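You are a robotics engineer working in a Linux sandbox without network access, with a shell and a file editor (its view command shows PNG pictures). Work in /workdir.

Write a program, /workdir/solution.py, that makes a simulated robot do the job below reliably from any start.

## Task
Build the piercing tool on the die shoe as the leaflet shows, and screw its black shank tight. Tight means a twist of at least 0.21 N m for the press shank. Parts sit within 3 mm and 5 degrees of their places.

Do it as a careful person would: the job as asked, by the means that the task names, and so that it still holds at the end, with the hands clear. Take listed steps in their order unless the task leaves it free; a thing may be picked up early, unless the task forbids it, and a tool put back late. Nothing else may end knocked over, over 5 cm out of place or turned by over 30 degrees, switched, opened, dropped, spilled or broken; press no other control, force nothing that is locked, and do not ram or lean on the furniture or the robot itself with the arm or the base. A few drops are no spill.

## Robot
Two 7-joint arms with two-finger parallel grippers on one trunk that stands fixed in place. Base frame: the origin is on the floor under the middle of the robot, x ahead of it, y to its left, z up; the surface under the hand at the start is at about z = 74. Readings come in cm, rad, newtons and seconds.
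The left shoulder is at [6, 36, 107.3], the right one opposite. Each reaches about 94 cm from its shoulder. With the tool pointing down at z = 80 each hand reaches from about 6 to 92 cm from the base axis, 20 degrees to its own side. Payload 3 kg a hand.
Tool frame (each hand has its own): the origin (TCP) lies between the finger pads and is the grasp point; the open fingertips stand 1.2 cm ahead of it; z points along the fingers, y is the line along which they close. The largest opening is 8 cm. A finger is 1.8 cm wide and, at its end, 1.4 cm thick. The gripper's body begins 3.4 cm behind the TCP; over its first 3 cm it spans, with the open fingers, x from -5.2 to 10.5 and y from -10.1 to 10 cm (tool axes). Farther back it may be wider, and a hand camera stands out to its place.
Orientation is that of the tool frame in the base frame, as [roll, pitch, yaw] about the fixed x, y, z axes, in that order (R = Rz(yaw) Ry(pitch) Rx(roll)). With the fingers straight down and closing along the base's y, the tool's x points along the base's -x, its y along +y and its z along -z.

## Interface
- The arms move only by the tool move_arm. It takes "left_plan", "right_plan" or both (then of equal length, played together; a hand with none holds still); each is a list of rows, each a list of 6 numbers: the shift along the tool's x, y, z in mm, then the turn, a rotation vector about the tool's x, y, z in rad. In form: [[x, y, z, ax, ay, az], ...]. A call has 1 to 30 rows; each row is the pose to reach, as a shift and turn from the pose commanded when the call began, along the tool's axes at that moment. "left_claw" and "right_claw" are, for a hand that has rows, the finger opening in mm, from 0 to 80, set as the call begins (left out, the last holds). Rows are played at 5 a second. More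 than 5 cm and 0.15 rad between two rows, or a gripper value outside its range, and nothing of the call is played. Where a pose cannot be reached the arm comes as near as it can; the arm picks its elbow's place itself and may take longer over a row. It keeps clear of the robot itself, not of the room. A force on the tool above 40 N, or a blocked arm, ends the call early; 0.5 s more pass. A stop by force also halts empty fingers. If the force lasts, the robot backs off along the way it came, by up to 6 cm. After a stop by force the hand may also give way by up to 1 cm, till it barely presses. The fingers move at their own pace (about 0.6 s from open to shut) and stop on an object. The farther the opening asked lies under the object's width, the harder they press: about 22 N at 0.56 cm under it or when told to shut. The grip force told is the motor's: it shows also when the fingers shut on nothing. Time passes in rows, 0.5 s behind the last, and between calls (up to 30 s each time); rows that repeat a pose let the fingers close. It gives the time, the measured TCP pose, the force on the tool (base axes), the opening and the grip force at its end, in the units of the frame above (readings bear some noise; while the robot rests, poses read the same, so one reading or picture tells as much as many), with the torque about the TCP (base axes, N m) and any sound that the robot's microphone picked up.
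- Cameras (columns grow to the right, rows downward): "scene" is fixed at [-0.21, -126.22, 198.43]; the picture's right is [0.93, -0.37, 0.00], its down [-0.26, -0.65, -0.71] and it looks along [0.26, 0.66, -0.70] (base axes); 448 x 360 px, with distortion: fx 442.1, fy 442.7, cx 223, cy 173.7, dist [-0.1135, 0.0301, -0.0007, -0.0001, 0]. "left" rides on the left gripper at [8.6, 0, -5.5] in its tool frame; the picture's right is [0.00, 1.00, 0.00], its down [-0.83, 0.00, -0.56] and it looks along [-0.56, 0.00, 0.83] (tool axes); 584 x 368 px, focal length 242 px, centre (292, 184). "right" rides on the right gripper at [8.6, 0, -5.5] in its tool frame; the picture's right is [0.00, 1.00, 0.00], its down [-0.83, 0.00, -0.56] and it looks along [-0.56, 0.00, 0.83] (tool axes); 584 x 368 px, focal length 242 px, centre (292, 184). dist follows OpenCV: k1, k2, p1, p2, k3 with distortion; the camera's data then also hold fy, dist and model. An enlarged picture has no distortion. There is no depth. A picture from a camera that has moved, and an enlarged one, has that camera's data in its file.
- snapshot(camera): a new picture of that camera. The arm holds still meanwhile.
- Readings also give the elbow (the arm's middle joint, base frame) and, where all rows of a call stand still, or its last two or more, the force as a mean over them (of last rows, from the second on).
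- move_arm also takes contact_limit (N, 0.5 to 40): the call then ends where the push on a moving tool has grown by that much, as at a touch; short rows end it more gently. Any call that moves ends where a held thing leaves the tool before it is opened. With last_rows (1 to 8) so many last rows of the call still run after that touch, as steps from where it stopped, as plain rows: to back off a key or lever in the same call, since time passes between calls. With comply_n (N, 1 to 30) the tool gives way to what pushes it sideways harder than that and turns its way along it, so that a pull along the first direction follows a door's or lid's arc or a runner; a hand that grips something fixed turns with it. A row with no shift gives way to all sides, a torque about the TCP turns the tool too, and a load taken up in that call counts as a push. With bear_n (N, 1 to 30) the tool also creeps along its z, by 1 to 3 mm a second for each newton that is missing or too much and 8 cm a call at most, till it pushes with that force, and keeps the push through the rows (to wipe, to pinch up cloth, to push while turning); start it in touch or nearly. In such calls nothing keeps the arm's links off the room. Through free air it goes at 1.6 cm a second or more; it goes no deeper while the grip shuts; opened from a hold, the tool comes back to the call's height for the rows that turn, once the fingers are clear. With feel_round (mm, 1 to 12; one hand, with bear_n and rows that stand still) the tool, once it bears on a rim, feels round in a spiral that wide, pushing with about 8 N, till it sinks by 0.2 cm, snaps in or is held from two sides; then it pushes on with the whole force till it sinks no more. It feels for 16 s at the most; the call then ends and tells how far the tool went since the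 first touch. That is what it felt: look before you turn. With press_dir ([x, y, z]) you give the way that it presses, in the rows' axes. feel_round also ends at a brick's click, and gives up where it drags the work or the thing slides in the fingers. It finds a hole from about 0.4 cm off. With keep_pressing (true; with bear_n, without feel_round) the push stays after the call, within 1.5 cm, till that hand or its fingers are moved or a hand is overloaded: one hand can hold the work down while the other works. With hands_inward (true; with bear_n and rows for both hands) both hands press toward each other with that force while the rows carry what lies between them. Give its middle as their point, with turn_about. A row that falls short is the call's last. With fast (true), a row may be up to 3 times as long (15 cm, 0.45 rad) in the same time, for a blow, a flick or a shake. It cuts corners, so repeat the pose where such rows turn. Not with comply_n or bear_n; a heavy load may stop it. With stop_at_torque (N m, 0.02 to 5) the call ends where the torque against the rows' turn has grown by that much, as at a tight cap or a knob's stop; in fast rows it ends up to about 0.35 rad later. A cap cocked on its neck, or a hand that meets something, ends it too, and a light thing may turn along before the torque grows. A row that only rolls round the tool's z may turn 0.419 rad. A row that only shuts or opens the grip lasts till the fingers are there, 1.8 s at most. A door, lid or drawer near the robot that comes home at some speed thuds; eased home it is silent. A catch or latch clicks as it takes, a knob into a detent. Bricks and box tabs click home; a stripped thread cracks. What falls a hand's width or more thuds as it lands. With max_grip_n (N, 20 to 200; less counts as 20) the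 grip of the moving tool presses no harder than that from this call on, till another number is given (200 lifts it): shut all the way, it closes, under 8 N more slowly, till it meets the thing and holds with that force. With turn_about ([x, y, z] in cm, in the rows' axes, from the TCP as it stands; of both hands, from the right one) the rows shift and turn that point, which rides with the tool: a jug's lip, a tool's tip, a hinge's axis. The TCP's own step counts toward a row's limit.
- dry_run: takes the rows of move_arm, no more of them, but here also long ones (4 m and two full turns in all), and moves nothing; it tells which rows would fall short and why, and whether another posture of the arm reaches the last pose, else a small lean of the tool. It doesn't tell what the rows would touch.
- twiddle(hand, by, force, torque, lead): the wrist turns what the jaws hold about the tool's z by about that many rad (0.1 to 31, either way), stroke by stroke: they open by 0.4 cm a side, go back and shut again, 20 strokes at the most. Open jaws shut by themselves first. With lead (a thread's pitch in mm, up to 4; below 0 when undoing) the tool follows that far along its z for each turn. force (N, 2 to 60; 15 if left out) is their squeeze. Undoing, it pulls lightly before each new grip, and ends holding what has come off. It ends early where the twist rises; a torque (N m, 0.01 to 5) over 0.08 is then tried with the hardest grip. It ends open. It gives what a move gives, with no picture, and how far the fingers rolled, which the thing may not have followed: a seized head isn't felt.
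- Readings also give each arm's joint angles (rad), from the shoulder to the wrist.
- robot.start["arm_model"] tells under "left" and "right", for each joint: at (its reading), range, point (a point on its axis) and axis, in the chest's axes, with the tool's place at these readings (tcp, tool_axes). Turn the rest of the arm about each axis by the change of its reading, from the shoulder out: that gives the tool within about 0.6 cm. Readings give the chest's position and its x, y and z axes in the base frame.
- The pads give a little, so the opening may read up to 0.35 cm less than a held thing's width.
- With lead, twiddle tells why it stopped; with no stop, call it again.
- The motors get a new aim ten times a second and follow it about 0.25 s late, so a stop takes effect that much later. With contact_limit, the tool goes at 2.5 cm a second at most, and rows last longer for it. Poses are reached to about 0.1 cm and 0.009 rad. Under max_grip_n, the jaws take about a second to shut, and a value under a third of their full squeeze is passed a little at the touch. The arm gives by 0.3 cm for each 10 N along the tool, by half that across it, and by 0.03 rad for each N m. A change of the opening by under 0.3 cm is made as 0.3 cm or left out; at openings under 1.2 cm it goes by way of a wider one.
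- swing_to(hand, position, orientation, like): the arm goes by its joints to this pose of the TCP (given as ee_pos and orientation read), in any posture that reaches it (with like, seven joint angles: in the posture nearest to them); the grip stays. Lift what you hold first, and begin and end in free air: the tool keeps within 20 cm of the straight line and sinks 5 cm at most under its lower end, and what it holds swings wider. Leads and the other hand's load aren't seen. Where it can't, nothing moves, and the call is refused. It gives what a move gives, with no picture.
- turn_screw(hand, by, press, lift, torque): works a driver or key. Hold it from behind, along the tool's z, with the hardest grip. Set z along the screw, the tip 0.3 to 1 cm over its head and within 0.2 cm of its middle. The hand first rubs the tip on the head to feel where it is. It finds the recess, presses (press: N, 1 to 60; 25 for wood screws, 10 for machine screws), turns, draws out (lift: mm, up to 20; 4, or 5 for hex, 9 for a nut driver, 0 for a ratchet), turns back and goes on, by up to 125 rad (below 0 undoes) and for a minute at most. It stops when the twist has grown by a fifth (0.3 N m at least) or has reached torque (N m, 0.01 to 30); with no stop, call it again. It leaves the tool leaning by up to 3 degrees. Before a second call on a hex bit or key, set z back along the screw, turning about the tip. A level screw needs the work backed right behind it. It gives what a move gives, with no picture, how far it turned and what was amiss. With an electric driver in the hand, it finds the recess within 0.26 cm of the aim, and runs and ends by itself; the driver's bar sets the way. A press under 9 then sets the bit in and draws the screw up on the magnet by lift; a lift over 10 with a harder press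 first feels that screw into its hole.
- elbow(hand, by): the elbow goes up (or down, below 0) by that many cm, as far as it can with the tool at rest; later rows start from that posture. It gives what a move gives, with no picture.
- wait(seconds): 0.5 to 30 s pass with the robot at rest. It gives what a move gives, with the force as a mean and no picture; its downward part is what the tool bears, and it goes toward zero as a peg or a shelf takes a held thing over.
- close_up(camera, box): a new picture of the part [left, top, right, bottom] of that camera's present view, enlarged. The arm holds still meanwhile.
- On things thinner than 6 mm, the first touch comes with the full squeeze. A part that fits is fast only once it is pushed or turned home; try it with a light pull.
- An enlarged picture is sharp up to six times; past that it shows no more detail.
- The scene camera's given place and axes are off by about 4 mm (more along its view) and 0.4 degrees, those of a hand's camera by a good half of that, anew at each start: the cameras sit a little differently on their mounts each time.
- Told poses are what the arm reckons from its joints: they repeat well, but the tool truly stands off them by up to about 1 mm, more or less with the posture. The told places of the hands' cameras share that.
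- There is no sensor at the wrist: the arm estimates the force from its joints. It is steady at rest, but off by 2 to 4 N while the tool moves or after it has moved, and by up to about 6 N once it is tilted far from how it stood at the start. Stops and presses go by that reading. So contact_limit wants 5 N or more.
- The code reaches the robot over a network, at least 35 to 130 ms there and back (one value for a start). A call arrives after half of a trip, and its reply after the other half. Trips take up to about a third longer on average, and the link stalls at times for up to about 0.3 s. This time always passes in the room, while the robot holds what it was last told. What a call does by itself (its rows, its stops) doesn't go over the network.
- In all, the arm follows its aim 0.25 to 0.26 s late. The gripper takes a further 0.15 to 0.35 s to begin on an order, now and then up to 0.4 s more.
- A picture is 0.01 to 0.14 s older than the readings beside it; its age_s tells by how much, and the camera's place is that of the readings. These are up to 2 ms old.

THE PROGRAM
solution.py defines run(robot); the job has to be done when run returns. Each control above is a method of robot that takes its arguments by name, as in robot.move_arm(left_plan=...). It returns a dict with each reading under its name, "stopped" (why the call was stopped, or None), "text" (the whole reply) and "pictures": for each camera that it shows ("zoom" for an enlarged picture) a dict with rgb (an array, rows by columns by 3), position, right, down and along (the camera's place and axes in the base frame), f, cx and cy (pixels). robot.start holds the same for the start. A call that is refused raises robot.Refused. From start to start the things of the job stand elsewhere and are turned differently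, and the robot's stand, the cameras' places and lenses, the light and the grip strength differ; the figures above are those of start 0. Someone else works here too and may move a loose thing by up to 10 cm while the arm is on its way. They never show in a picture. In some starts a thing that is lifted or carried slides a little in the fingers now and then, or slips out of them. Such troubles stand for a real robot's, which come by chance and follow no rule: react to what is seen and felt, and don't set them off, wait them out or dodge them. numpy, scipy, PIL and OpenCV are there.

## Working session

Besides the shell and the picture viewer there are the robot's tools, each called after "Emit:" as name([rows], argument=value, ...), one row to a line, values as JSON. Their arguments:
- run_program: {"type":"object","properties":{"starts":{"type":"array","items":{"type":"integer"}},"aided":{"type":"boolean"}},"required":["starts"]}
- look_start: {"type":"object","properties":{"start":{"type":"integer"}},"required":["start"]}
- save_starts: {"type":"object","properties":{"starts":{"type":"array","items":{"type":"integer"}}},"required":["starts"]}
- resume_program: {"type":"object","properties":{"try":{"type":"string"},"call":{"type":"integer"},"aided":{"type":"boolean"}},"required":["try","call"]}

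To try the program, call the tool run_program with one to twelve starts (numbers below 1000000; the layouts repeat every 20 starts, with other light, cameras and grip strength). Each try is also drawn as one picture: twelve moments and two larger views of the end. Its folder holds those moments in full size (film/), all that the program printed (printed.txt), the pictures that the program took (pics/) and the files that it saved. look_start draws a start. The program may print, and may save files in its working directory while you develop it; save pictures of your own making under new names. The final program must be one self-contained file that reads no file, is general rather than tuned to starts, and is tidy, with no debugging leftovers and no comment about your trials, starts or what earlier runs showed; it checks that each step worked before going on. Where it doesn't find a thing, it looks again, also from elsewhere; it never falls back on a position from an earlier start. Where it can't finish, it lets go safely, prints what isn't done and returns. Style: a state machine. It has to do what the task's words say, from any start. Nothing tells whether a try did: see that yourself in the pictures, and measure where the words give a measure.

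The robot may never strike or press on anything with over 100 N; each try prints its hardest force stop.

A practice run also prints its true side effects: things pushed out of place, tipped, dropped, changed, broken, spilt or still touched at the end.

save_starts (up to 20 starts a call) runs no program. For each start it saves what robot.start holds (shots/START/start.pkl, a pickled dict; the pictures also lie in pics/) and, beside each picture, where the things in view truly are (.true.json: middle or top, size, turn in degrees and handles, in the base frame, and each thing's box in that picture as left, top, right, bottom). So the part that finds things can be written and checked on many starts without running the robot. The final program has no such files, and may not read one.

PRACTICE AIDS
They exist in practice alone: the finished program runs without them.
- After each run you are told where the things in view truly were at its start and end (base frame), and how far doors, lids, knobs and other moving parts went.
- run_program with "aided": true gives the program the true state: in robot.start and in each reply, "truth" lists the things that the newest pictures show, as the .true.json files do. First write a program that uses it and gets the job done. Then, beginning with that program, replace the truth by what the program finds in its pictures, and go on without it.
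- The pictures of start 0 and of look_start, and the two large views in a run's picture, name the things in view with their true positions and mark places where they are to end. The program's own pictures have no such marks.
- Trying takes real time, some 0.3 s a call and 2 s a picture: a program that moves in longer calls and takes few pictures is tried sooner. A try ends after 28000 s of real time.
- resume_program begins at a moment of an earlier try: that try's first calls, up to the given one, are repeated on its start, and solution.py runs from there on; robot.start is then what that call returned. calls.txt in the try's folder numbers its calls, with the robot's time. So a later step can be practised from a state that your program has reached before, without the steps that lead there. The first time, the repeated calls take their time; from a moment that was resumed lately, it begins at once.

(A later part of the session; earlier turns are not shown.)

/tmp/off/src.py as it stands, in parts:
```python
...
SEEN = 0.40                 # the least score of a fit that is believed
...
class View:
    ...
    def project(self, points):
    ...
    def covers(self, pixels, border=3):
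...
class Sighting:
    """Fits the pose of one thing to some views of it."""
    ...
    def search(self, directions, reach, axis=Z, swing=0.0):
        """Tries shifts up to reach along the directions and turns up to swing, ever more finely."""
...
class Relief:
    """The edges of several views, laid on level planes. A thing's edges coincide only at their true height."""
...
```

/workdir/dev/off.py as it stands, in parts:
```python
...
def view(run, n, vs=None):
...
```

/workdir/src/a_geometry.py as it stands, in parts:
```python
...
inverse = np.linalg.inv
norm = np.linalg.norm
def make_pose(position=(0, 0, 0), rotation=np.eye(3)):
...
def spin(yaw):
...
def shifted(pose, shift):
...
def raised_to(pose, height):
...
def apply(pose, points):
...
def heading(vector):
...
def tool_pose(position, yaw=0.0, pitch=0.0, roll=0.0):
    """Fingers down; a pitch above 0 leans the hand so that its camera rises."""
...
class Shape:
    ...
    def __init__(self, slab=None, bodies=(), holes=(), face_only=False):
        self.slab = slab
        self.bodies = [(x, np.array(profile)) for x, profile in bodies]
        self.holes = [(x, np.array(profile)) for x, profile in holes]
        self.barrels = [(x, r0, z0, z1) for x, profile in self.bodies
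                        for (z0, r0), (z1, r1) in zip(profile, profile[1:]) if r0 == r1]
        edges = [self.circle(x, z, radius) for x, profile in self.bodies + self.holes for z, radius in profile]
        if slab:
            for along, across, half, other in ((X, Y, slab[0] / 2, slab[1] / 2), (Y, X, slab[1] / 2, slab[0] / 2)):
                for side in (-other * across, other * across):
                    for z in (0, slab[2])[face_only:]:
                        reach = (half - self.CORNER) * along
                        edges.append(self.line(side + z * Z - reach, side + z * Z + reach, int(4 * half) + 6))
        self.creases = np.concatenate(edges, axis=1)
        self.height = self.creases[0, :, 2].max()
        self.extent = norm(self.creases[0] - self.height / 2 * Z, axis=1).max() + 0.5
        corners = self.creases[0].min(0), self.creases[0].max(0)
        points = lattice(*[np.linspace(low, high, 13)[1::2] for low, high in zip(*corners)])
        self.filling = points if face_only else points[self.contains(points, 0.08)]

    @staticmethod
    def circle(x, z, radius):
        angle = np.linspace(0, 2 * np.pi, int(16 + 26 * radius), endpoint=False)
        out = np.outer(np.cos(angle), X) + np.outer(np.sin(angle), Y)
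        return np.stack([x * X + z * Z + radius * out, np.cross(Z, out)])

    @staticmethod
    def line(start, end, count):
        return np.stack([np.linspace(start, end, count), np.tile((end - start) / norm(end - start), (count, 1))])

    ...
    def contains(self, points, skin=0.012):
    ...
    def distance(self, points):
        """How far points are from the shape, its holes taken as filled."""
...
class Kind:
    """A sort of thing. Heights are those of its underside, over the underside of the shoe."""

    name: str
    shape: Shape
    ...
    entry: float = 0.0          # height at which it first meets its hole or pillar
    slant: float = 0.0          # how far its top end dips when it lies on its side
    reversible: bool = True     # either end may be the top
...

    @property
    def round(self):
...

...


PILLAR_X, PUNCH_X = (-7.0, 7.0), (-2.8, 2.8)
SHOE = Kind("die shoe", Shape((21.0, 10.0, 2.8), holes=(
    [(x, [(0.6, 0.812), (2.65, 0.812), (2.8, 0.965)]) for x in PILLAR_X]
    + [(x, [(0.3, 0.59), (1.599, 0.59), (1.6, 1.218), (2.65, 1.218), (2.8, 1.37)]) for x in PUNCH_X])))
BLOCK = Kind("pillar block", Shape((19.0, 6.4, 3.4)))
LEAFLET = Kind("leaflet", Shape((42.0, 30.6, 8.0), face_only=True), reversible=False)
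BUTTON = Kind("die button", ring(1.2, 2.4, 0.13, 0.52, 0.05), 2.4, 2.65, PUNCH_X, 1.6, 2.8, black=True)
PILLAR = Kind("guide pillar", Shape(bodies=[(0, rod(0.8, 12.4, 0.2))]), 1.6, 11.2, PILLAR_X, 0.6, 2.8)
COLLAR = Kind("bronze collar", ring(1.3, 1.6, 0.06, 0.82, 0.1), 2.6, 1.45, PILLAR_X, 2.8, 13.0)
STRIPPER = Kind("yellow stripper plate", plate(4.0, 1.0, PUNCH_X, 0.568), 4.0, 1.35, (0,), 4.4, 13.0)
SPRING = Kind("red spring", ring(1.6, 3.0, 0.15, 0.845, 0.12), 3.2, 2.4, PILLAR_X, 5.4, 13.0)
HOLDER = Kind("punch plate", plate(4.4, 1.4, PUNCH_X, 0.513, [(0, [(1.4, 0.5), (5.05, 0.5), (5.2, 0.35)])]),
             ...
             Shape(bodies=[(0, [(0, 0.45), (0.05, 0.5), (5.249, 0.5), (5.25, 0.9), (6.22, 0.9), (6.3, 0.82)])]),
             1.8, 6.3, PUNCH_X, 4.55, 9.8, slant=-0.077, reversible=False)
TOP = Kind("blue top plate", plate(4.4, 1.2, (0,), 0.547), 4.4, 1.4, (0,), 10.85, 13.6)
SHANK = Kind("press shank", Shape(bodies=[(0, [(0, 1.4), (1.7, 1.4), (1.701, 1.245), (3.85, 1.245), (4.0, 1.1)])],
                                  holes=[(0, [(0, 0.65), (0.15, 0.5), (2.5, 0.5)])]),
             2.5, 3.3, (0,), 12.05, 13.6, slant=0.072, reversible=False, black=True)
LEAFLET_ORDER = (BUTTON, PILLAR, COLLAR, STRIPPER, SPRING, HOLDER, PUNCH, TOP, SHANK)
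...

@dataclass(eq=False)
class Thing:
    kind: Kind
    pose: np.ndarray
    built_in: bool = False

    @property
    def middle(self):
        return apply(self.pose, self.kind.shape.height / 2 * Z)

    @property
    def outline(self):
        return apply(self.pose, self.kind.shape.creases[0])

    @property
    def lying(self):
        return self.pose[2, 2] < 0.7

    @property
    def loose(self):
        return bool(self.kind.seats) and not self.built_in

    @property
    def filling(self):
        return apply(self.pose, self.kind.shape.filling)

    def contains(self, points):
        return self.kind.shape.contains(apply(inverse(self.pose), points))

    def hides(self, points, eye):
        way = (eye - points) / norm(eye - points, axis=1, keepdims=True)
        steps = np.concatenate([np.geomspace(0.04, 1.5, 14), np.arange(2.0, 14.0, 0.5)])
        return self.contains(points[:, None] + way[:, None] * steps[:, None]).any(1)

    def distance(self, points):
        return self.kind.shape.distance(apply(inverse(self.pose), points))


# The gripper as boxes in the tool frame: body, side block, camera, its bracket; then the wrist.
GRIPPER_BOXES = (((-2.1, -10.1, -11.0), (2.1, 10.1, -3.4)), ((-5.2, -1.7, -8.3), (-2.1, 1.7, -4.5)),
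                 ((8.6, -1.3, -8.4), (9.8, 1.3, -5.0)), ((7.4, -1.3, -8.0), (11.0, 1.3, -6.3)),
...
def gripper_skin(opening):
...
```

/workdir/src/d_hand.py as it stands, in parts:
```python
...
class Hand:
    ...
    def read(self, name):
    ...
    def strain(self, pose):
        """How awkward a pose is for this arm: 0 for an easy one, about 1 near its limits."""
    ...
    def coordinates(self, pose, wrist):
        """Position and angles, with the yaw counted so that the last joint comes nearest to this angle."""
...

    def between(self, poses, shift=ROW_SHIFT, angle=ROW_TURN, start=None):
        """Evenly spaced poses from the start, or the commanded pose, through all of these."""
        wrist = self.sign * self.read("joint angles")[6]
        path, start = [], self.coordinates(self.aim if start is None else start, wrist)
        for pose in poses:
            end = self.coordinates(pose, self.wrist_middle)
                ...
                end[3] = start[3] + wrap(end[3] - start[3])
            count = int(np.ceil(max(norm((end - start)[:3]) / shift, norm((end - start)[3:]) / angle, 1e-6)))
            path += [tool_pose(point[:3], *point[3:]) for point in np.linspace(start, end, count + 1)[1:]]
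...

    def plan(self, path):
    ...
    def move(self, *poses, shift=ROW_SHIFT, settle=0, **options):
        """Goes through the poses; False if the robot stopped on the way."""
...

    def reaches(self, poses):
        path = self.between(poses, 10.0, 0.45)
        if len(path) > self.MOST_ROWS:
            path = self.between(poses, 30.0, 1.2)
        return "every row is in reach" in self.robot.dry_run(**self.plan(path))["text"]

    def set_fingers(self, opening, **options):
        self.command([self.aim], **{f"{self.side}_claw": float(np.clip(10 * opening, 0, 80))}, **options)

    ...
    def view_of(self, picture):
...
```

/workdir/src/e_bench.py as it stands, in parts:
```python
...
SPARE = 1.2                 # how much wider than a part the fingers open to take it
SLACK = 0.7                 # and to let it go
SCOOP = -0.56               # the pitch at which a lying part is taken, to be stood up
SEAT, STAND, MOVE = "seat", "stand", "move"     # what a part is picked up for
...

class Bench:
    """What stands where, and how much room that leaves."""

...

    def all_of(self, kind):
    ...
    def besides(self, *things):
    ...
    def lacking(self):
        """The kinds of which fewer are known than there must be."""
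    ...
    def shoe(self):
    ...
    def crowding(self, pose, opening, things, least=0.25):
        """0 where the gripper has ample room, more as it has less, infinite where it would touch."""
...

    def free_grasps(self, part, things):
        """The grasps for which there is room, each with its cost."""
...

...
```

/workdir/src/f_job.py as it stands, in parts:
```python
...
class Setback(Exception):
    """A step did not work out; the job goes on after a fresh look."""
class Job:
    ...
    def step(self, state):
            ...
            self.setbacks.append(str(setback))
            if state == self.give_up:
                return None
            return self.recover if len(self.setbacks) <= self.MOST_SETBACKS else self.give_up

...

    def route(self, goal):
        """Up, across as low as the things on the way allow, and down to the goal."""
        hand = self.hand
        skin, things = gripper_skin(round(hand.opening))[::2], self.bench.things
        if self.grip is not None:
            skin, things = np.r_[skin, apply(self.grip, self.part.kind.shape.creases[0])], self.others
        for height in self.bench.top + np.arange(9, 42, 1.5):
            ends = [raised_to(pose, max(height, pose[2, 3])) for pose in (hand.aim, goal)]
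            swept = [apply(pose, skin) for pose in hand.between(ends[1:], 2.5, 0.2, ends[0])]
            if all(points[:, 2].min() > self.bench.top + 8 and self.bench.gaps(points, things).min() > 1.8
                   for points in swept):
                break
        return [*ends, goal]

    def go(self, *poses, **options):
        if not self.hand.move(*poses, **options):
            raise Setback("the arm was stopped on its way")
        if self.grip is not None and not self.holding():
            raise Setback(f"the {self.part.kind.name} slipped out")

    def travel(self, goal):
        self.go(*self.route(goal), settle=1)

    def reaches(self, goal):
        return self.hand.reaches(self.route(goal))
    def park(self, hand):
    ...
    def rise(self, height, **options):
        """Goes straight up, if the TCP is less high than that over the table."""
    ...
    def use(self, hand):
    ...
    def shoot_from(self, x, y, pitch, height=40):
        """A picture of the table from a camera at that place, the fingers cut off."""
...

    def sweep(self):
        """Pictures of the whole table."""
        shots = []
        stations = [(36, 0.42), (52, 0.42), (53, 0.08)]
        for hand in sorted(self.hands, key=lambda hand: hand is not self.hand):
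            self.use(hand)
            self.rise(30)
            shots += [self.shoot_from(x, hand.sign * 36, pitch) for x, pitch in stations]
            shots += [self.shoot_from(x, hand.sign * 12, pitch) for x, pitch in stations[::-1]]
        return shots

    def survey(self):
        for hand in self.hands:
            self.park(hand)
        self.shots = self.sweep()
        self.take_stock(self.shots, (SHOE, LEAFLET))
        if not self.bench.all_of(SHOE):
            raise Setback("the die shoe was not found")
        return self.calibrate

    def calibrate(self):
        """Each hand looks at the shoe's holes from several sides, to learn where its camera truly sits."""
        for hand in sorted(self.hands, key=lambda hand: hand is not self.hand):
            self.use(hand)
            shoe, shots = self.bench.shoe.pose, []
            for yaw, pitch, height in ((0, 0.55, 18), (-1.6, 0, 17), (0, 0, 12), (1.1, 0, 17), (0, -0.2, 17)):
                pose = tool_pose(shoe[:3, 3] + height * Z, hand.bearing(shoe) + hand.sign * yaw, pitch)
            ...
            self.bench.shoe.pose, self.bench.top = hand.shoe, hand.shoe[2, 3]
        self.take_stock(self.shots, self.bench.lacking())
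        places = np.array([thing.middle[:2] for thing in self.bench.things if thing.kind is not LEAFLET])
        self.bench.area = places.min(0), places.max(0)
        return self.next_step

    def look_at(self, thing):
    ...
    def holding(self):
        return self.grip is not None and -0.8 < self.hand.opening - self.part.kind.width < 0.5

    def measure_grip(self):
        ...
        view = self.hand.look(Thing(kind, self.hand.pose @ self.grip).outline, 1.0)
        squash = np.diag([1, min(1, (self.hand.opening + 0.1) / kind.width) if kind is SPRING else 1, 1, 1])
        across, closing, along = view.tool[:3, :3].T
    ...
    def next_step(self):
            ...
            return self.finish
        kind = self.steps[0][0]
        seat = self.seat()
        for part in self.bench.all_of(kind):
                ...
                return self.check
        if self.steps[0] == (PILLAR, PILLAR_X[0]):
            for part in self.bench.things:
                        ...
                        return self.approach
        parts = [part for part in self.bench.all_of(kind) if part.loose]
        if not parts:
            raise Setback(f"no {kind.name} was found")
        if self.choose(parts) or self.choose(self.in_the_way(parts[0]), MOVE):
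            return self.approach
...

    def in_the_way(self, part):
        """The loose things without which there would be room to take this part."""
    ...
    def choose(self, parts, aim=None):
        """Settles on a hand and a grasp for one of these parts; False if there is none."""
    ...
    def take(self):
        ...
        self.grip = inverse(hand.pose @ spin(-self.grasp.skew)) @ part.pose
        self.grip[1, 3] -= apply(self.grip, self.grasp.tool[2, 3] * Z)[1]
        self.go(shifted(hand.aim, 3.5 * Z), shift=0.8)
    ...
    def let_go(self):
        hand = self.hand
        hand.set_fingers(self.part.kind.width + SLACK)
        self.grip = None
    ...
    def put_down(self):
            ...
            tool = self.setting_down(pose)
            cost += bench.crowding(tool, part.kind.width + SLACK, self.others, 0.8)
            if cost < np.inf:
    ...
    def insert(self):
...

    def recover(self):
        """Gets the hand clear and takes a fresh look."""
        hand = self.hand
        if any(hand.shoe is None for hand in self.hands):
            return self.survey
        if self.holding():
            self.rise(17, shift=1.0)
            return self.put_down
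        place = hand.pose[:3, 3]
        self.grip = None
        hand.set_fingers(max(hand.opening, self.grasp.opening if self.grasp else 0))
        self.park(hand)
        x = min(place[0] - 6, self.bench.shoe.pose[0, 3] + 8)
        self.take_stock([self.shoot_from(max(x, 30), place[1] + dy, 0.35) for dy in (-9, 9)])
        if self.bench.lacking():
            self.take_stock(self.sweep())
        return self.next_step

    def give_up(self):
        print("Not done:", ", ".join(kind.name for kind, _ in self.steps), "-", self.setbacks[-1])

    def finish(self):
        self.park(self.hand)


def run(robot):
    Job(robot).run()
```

View /workdir/pics/m.png

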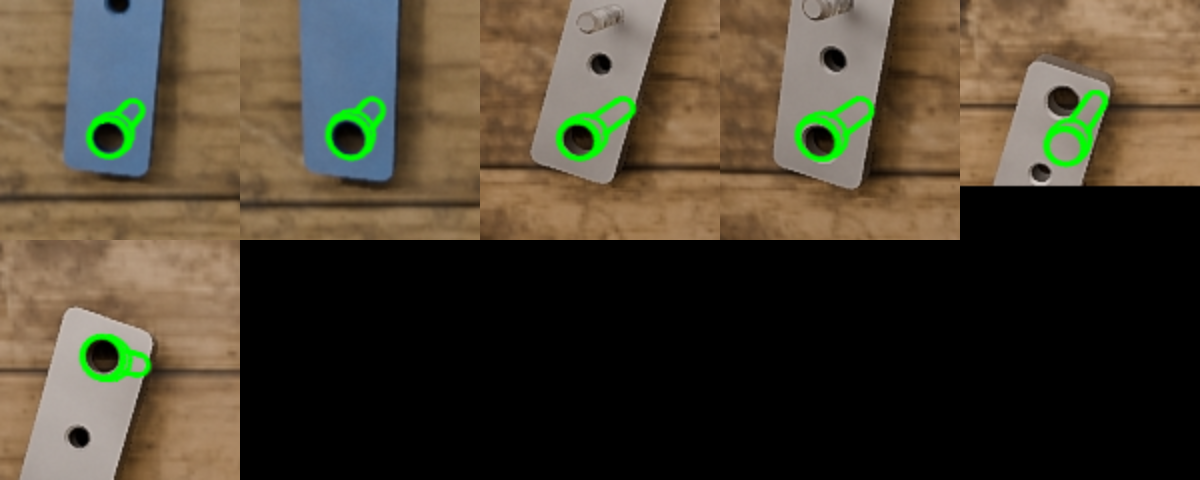

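```bash
cd /workdir && python3 - <<'E'
p='src/e_bench.py'; s=open(p).read()
old=s[s.index("@dataclass(eq=False)\nclass Grasp"):s.index("class Bench:")]
new='''@dataclass(eq=False)
class Grasp:
    part: Thing
    aim: str
    tool: np.ndarray        # the tool's pose in the part's frame
    cost: float = 0.0
    skew: float = 0.0       # the fingers come down turned by this much, and turn the part as they shut
    by_ends: bool = False

    @property
    def pose(self):
        return self.part.pose @ self.tool @ spin(self.skew)

    @property
    def width(self):
        return self.part.kind.shape.height if self.by_ends else self.part.kind.width

    @property
    def opening(self):
        return round((self.width + SPARE) / np.cos(self.skew) + 1.8 * abs(np.tan(self.skew)), 1)


def grasps(part):
    """The ways to take a part as it rests now."""
    kind, height = part.kind, part.kind.shape.height
    if not kind.round:
        return [Grasp(part, SEAT if abs(offset) < 3.5 else MOVE, tool_pose((offset, 0, kind.grip), yaw),
                      0.15 * offset ** 2) for yaw in (0, np.pi) for offset in np.arange(-6, 7) * 0.65]
    if not part.lying:
        return [Grasp(part, SEAT, tool_pose(kind.grip * Z, yaw)) for yaw in np.arange(24) * np.pi / 12]

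    def from_above(along, yaw, pitch=0.0):
        point = apply(part.pose, along * Z)
        point[2] = part.outline[:, 2].min() + (1.7 if pitch else 1.45)
        return inverse(part.pose) @ tool_pose(point, yaw, pitch)

    ways = []
    for up in (1, -1) if kind.reversible else (1,):
        along, yaw = kind.scoop if up > 0 else height - kind.scoop, heading(-up * part.pose[:3, 2])
        ways.append(Grasp(part, STAND, from_above(along, yaw, SCOOP)))
        for side in (0, np.pi):
            ways += [Grasp(part, MOVE, from_above(along, yaw + side), 0.8 + 3 * abs(skew), skew)
                     for skew in (0, -0.3, 0.3, -0.6, 0.6)]
            if height + SPARE < 8:
                ways.append(Grasp(part, MOVE, from_above(height / 2, yaw + side + np.pi / 2), 1.6, by_ends=True))
    return ways


'''
s=s.replace(old,new)
s=s.replace('''    @staticmethod
    def gaps(points''','''    def take_stock(self, views, kinds=(LEAFLET, BLOCK, *LEAFLET_ORDER)):
        """Forgets the loose things that the views do not show in their places, and finds those that lack."""
        for thing in [thing for thing in self.things if thing.loose or thing.kind is BLOCK]:
            sighting = self.sight(thing, views)
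            if len(sighting.shown) > 1 and sighting.score < SEEN:
                self.things.remove(thing)
        table = Relief(views, self.top)
        for small in (False, True):
            wanted = [kind for kind in self.lacking() if kind in kinds and kind.round == small]
            found = [(sighting.score, sighting) for sighting in self.candidates(wanted, views, table)]
            for score, sighting in sorted(found, key=lambda pair: -pair[0]):
                thing = Thing(sighting.kind, sighting.pose)
                if score > SEEN and thing.kind in self.lacking() and not self.taken(thing):
                    self.things.append(thing)

    def candidates(self, kinds, views, table):
        """Fits of these kinds to the views: on the table, on other things and in holes that take them."""
        floors = [table] + [Relief(views, thing.pose[2, 3] + thing.kind.shape.slab[2], thing.outline)
                            for thing in self.things if kinds and not (thing.kind.round or thing.lying)]
        for kind in kinds:
            for lying in (False, True) if kind.round else (False,):
                guesses = [guess for floor in floors for guess in floor.guesses(kind, lying, 20)]
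                guesses = [thing for _, thing in sorted(guesses, key=lambda guess: -guess[0])
                           if self.supported(thing) and not self.taken(thing)]
                yield from (self.sight(thing, views) for thing in guesses[:8 if kind.round else 4])
            for block in self.all_of(BLOCK) if kind is PILLAR else ():
                yield from (self.sight(Thing(kind, block.pose @ make_pose((x, 0, 0.6))), views) for x in BLOCK_X)
            for x in kind.seats if self.all_of(SHOE) else ():
                way = kind.entry - kind.seat
                halfway = Thing(kind, shifted(self.seat(kind, x), way / 2 * Z))
                yield Sighting(halfway, views, self.things).search([Z], way / 2 + 0.2)

    def sight(self, thing, views):
        turns = thing.lying or not thing.kind.round
        views = [view for view in views if view.covers(view.project(thing.outline)).any()]
        sighting = Sighting(thing, views, self.besides(thing))
        return sighting.search([X, Y], 0.4, Z, turns * 0.4 / thing.kind.shape.extent)

    def supported(self, thing):
        foot = np.r_[thing.middle[:2], thing.outline[:, 2].min() - 0.3]
        return foot[2] < self.top or any(other.distance(foot) < 0 for other in self.things)

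    def taken(self, thing):
        """Whether something else fills the room that this thing would need."""
        return any(other.contains(thing.filling).mean() > (0.3 if (thing.kind, other.kind) == (PILLAR, BLOCK) else 0.1)
                   for other in self.things)

    @staticmethod
    def gaps(points''')
s=s.replace('''    def free_grasps(self''','''    def clear_height(self, pose, skin, things, margin):
        """The least height of this pose at which its skin is well clear of the things and the table."""
        points = apply(pose, skin)
        lift = self.top + margin - points[:, 2].min()
        while (gap := self.gaps(points + lift * Z, things).min()) < 1.8:
            lift += max(0.6, 1.8 - gap)
        return pose[2, 3] + lift

    def free_grasps(self''')
open(p,'w').write(s)

p='src/a_geometry.py'; s=open(p).read()
s=s.replace('''    slant: float = 0.0 ''','''    scoop: float = 0.0          # how far from its underside it is taken when it lies on its side
    slant: float = 0.0 ''')
s=s.replace("PILLAR_X, PUNCH_X = (-7.0, 7.0), (-2.8, 2.8)","PILLAR_X, PUNCH_X, BLOCK_X = (-7.0, 7.0), (-2.8, 2.8), (-7.2, -2.4, 2.4, 7.2)")
s=s.replace("PUNCH_X, 1.6, 2.8, black","PUNCH_X, 1.6, 2.8, 1.7, black").replace("PILLAR_X, 0.6, 2.8)","PILLAR_X, 0.6, 2.8, 8.0)").replace("PILLAR_X, 2.8, 13.0)","PILLAR_X, 2.8, 13.0, 1.2)")
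s=s.replace("PILLAR_X, 5.4, 13.0)","PILLAR_X, 5.4, 13.0, 2.1)").replace("4.55, 9.8, slant","4.55, 9.8, 5.9, slant").replace("12.05, 13.6, slant","12.05, 13.6, 3.2, slant")
open(p,'w').write(s)

p='src/d_hand.py'; s=open(p).read()
old=s[s.index("    def reaches(self"):s.index("    def set_fingers")]
new='''    def reaches(self, poses):
        path = self.between(poses)
        path = path[::-(len(path) // 12 + 1)][::-1]
        return "every row is in reach" in self.robot.dry_run(**self.plan(path))["text"]

'''
s=s.replace(old,new)
s=s.replace("def between(self, poses, shift=ROW_SHIFT, angle=ROW_TURN, start=None):","def between(self, poses, shift=ROW_SHIFT):")
s=s.replace("from the start, or the commanded pose, through","from the commanded pose through")
s=s.replace('''        wrist = self.sign * self.read("joint angles")[6]
        path, start = [], self.coordinates(self.aim if start is None else start, wrist)
''','''        path, start = [], self.coordinates(self.aim, self.sign * self.read("joint angles")[6])
''').replace("norm((end - start)[3:]) / angle,","norm((end - start)[3:]) / self.ROW_TURN,")
open(p,'w').write(s)

p='src/f_job.py'; s=open(p).read()
old=s[s.index("    def route(self, goal):"):s.index("    def travel(self")]
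new='''    def route(self, goal):
        """Straight up, across as low as the things on the way allow, and straight down to the goal."""
        hand = self.hand
        skin, things, margin, stride = gripper_skin(round(hand.opening))[::2], self.bench.things, 8.0, 4.0
        if self.grip is not None:
            skin, things = np.r_[skin, apply(self.grip, self.part.kind.shape.surface)], self.others
            margin, stride = 2.5, 3.0
        path = [hand.aim] + hand.between([raised_to(goal, hand.aim[2, 3])], stride)
        heights = np.array([self.bench.clear_height(pose, skin, things, margin) for pose in path])
        heights[[0, -1]] = np.maximum(heights[[0, -1]], (hand.aim[2, 3], goal[2, 3]))
        apart = abs(np.subtract.outer(np.arange(len(path)), np.arange(len(path))))
        heights = (heights - 2.5 * np.maximum(0, apart - 1)).max(1)
        return [raised_to(pose, height) for pose, height in zip(path, heights)] + [goal]

    def go(self, *poses, **options):
        arrived = self.hand.move(*poses, **options)
        if self.grip is not None and not self.holding():
            raise Setback(f"the {self.part.kind.name} slipped out")
        if not arrived:
            raise Setback("the arm was stopped on its way")

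'''
s=s.replace(old,new)
old=s[s.index("    def sweep(self):"):s.index("    def calibrate(self):")]
new='''    def sweep(self):
        """Pictures of the whole table, from other places after each setback."""
        shots = []
        aside, height = (0, 6, -6)[len(self.setbacks) % 3], (40, 36)[len(self.setbacks) % 2]
        stations = [(33, 0.42), (44, 0.25), (53, 0.08)]
        for hand in sorted(self.hands, key=lambda hand: hand is not self.hand):
            self.use(hand)
            self.rise(30)
            shots += [self.shoot_from(x, hand.sign * 36 + aside, pitch, height) for x, pitch in stations]
            shots += [self.shoot_from(x, hand.sign * 12 + aside, pitch, height) for x, pitch in stations[::-1]]
        return shots

    def take_stock(self, shots, *kinds):
        self.bench.take_stock([hand.view_of(picture) for hand, picture in shots], *kinds)

    def survey(self):
        for hand in self.hands:
            self.park(hand)
        self.bench = Bench()
        self.shots = self.sweep()
        self.take_stock(self.shots, [SHOE])
        if not self.bench.all_of(SHOE):
            raise Setback("the die shoe was not found")
        return self.calibrate

'''
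s=s.replace(old,new)
s=s.replace('''        self.take_stock(self.shots, self.bench.lacking())
        places = np.array([thing.middle[:2] for thing in self.bench.things if thing.kind is not LEAFLET])
        self.bench.area = places.min(0), places.max(0)
        return self.next_step
''','''        self.take_stock(self.shots)
        if self.bench.lacking():
            raise Setback(f"the {self.bench.lacking()[0].name} was not found")
        places = np.array([thing.middle[:2] for thing in self.bench.things if thing.kind is not LEAFLET])
        self.bench.area = places.min(0), places.max(0)
        return self.next_step
''')
s=s.replace("self.hand.opening - self.part.kind.width < 0.5","self.hand.opening - self.grasp.width < 0.5")
s=s.replace("(self.hand.opening + 0.1) / kind.width)","(self.hand.opening + 0.1) / self.grasp.width)")
s=s.replace("apply(self.grip, self.grasp.tool[2, 3] * Z)[1]","Thing(part.kind, self.grip).middle[1]")
s=s.replace("hand.set_fingers(self.part.kind.width + SLACK)","hand.set_fingers(self.grasp.width + SLACK)")
s=s.replace("bench.crowding(tool, part.kind.width + SLACK,","bench.crowding(tool, self.grasp.width + SLACK,")
old=s[s.index("        kind = self.steps[0][0]\n        seat = self.seat()"):s.index("        if self.steps[0] == (PILLAR")]
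new='''        if self.bench.lacking():
            raise Setback(f"the {self.bench.lacking()[0].name} was not found")
        kind = self.steps[0][0]
        parts = [part for part in self.bench.all_of(kind) if part.loose]
        for step in self.steps[:len(parts)]:
            for part in parts:
                offset = (part.pose - self.bench.seat(*step))[:3, 3]
                if norm(offset[:2]) < 0.5 and not part.lying:
                    self.steps.sort(key=lambda other: other != step)
                    self.grasp = Grasp(part, SEAT, tool_pose(kind.grip * Z))
                    return self.resume
'''
s=s.replace(old,new)
s=s.replace('''        parts = [part for part in self.bench.all_of(kind) if part.loose]
        if not parts:
            raise Setback(f"no {kind.name} was found")
        if self.choose(parts) or''','''        if self.choose(parts) or''')
s=s.replace('''    def in_the_way(self''','''    def resume(self):
        """Goes on with a part that was found in or over its seat."""
        part, seat = self.part, self.seat()
        self.use(min(self.hands, key=lambda hand: hand.strain(tool_pose(seat[:3, 3]))))
        if part.kind in (BUTTON, PILLAR):
            return self.press
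        if part.kind is not SHANK and part.pose[2, 3] < seat[2, 3] + 0.5 and len(self.setbacks) < 3:
            self.hand.set_fingers(8)
            self.travel(tool_pose(np.r_[seat[:2, 3], self.bench.top + 21], (0.8, -0.8)[len(self.setbacks) % 2]))
            return self.check
        if self.choose([part]):
            return self.approach
        raise Setback(f"there is no way to take the {part.kind.name}")

    def in_the_way(self''')
old=s[s.index("    def recover(self):"):s.index("    def finish(self):")]
new='''    def recover(self):
        """Gets the hand clear and takes a fresh look: round the hand first, then over the whole table."""
        hand, bench = self.hand, self.bench
        if bench.area is None:
            return self.survey
        if self.holding():
            self.hand.move(shifted(hand.aim, 1.5 * Z), shift=1.0)
            return self.put_down
        x, y, _ = hand.pose[:3, 3]
        if self.grasp:
            hand.set_fingers(max(hand.opening, self.grasp.opening))
            bench.things = [thing for thing in bench.things if thing is not self.part or thing.built_in]
        self.grasp = self.grip = None
        self.rise(30)
        x = np.clip(x - 4, 36, bench.shoe.pose[0, 3] + 6)
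        shots = [self.shoot_from(x + dx, y + hand.sign * dy, pitch, 34)
                 for dx, dy, pitch in ((-4, -9, 0.35), (5, 0, 0.42), (-4, 9, 0.3))]
        self.take_stock(shots)
        if bench.lacking():
            self.take_stock(self.sweep())
        self.park(self.hand)
        return self.next_step

    def give_up(self):
        print("Not done:", ", ".join(kind.name for kind, _ in self.steps), "-", self.setbacks[-1])
        if self.holding():
            self.hand.move(raised_to(self.hand.aim, self.bench.top + 1.5), shift=0.4, contact_limit=8)
            self.let_go()
        return self.finish

'''
s=s.replace(old,new)
s=s.replace('''            if state == self.give_up:
                return None''','''            if state in (self.give_up, self.finish):
                return None''')
open(p,'w').write(s)
p='src/a_geometry.py'; s=open(p).read()
s=s.replace('''        corners = self.creases[0].min(0)''','''        self.surface = np.concatenate([self.creases[0, ::2]] + [self.circle(x, z, radius)[0, ::4] for x, radius, z0, z1
                                                                in self.barrels for z in np.arange(z0, z1, 1.0)])
        corners = self.creases[0].min(0)''')
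open(p,'w').write(s)
E
cat > t.py <<'E'
import sys,re,time; sys.path.insert(0,'/workdir/dev')
from off import *
for r in sys.argv[1:]:
    v0,things,_=survey(r,False); vs,_,_=survey(r)
    b=Bench(); t0=time.time(); b.take_stock(v0,[SHOE]); t1=time.time(); b.take_stock(vs)
    out=[]
    for t in b.things:
        u=min([u for u in things if u.kind is t.kind],key=lambda u:norm(u.middle-t.middle),default=None)
        out.append(f"{t.kind.name.split()[-1]}{'L'*bool(t.lying)} {b.sight(t,vs).score*100:.0f}:{norm((u.middle-t.middle)[:2]) if u else -1:.1f}")
    print(r,f'{t1-t0:.0f}+{time.time()-t1:.0f}s',[k.name for k in b.lacking()],*out,sep=', ')
E
python3 t.py 022 020 019 017_start12
```

```text
022, 3+23s, [], shoe 75:0.1, leafletL 92:0.2, plate 89:0.1, plate 85:0.1, plate 76:0.0, block 86:0.1, collar 86:0.1, spring 84:0.1, spring 83:0.1, button 82:0.1, collar 76:0.1, button 73:0.1, punch 71:0.1, pillar 67:0.1, punch 66:0.0, pillar 62:0.1, shankL 40:0.1
020, 2+21s, [], shoe 74:0.2, block 93:0.2, plate 90:0.1, plate 86:0.1, leafletL 81:0.3, plate 79:0.1, collar 88:0.1, spring 86:0.2, collar 84:0.2, button 80:0.1, spring 80:0.1, button 79:0.2, punch 70:0.1, punch 70:0.1, pillar 58:0.2, pillar 56:0.2, shankL 54:0.1
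019, 3+20s, [], shoe 72:0.3, plate 94:0.1, leafletL 93:0.1, plate 88:0.1, plate 83:0.1, block 83:0.0, collar 88:0.0, spring 83:0.2, spring 82:0.1, button 79:0.2, collar 78:0.2, punch 75:0.1, punch 70:47.3, button 70:0.1, pillar 61:0.1, pillar 58:0.1, shankL 41:0.0
017_start12, 3+21s, [], shoe 75:0.3, leafletL 98:0.1, plate 91:0.2, plate 87:0.1, block 81:0.0, plate 80:0.1, button 88:0.1, collar 88:0.1, spring 86:0.1, spring 85:0.1, collar 85:0.1, button 83:0.1, pillar 70:0.0, punch 69:0.1, punch 69:0.0, pillar 65:0.0, shankL 50:0.1
```

```bash
cd /workdir; ls; wc -l src/*.py dev/*.py; cat mk.sh res.sh lg.sh
```

```text
__pycache__
dev
fits.py
lay.py
lg.sh
mk.sh
pics
res.sh
runs
shots
solution.py
src
start0
t.py
   302 src/a_geometry.py
   182 src/b_vision.py
    97 src/c_finder.py
   168 src/d_hand.py
   207 src/e_bench.py
   449 src/f_job.py
    23 dev/aid.py
    36 dev/base.py
   120 dev/hooks.py
     2 dev/noscrew.py
    49 dev/off.py
   309 dev/old_job.py
     9 dev/probe.py
    22 dev/u.py
    76 dev/v0.py
    20 dev/x.py
  2071 total
#!/bin/bash
# usage: mk.sh [extra dev files]; "mk.sh final" builds without hooks
cd /workdir
cat src/[a-z]_*.py > solution.py
if [ "$1" != final ]; then cat dev/hooks.py "$@" >> solution.py; fi
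python3 -m py_compile solution.py && wc -l solution.py
#!/bin/bash
# usage: res.sh TRY CALL [dev files]: builds solution.py that resumes from that state snapshot
cd /workdir; t=$1; c=$2; shift; shift
./mk.sh "$@"
python3 - "$t" "$c" <<'PY' >> solution.py
import pickle,base64,sys,glob
d=glob.glob(f'runs/{sys.argv[1]}*')[0]
s=pickle.load(open(d+'/snaps.pkl','rb')); c=int(sys.argv[2])
print(f"RESUME = ({c}, {base64.b64encode(s[c])!r})")
PY
#!/bin/bash
# lg.sh RUN lo hi : log lines between call numbers
awk -v lo=$2 -v hi=$3 '{ if (match($0,/#[0-9]+/)) n=substr($0,RSTART+1,RLENGTH-1)+0; if (n>=lo && n<=hi) print }' /workdir/runs/$1*/log.txt | sed -e 's/ T\[[^]]*\]//' -e 's/  */ /g' | cut -c1-${4:-200}
```

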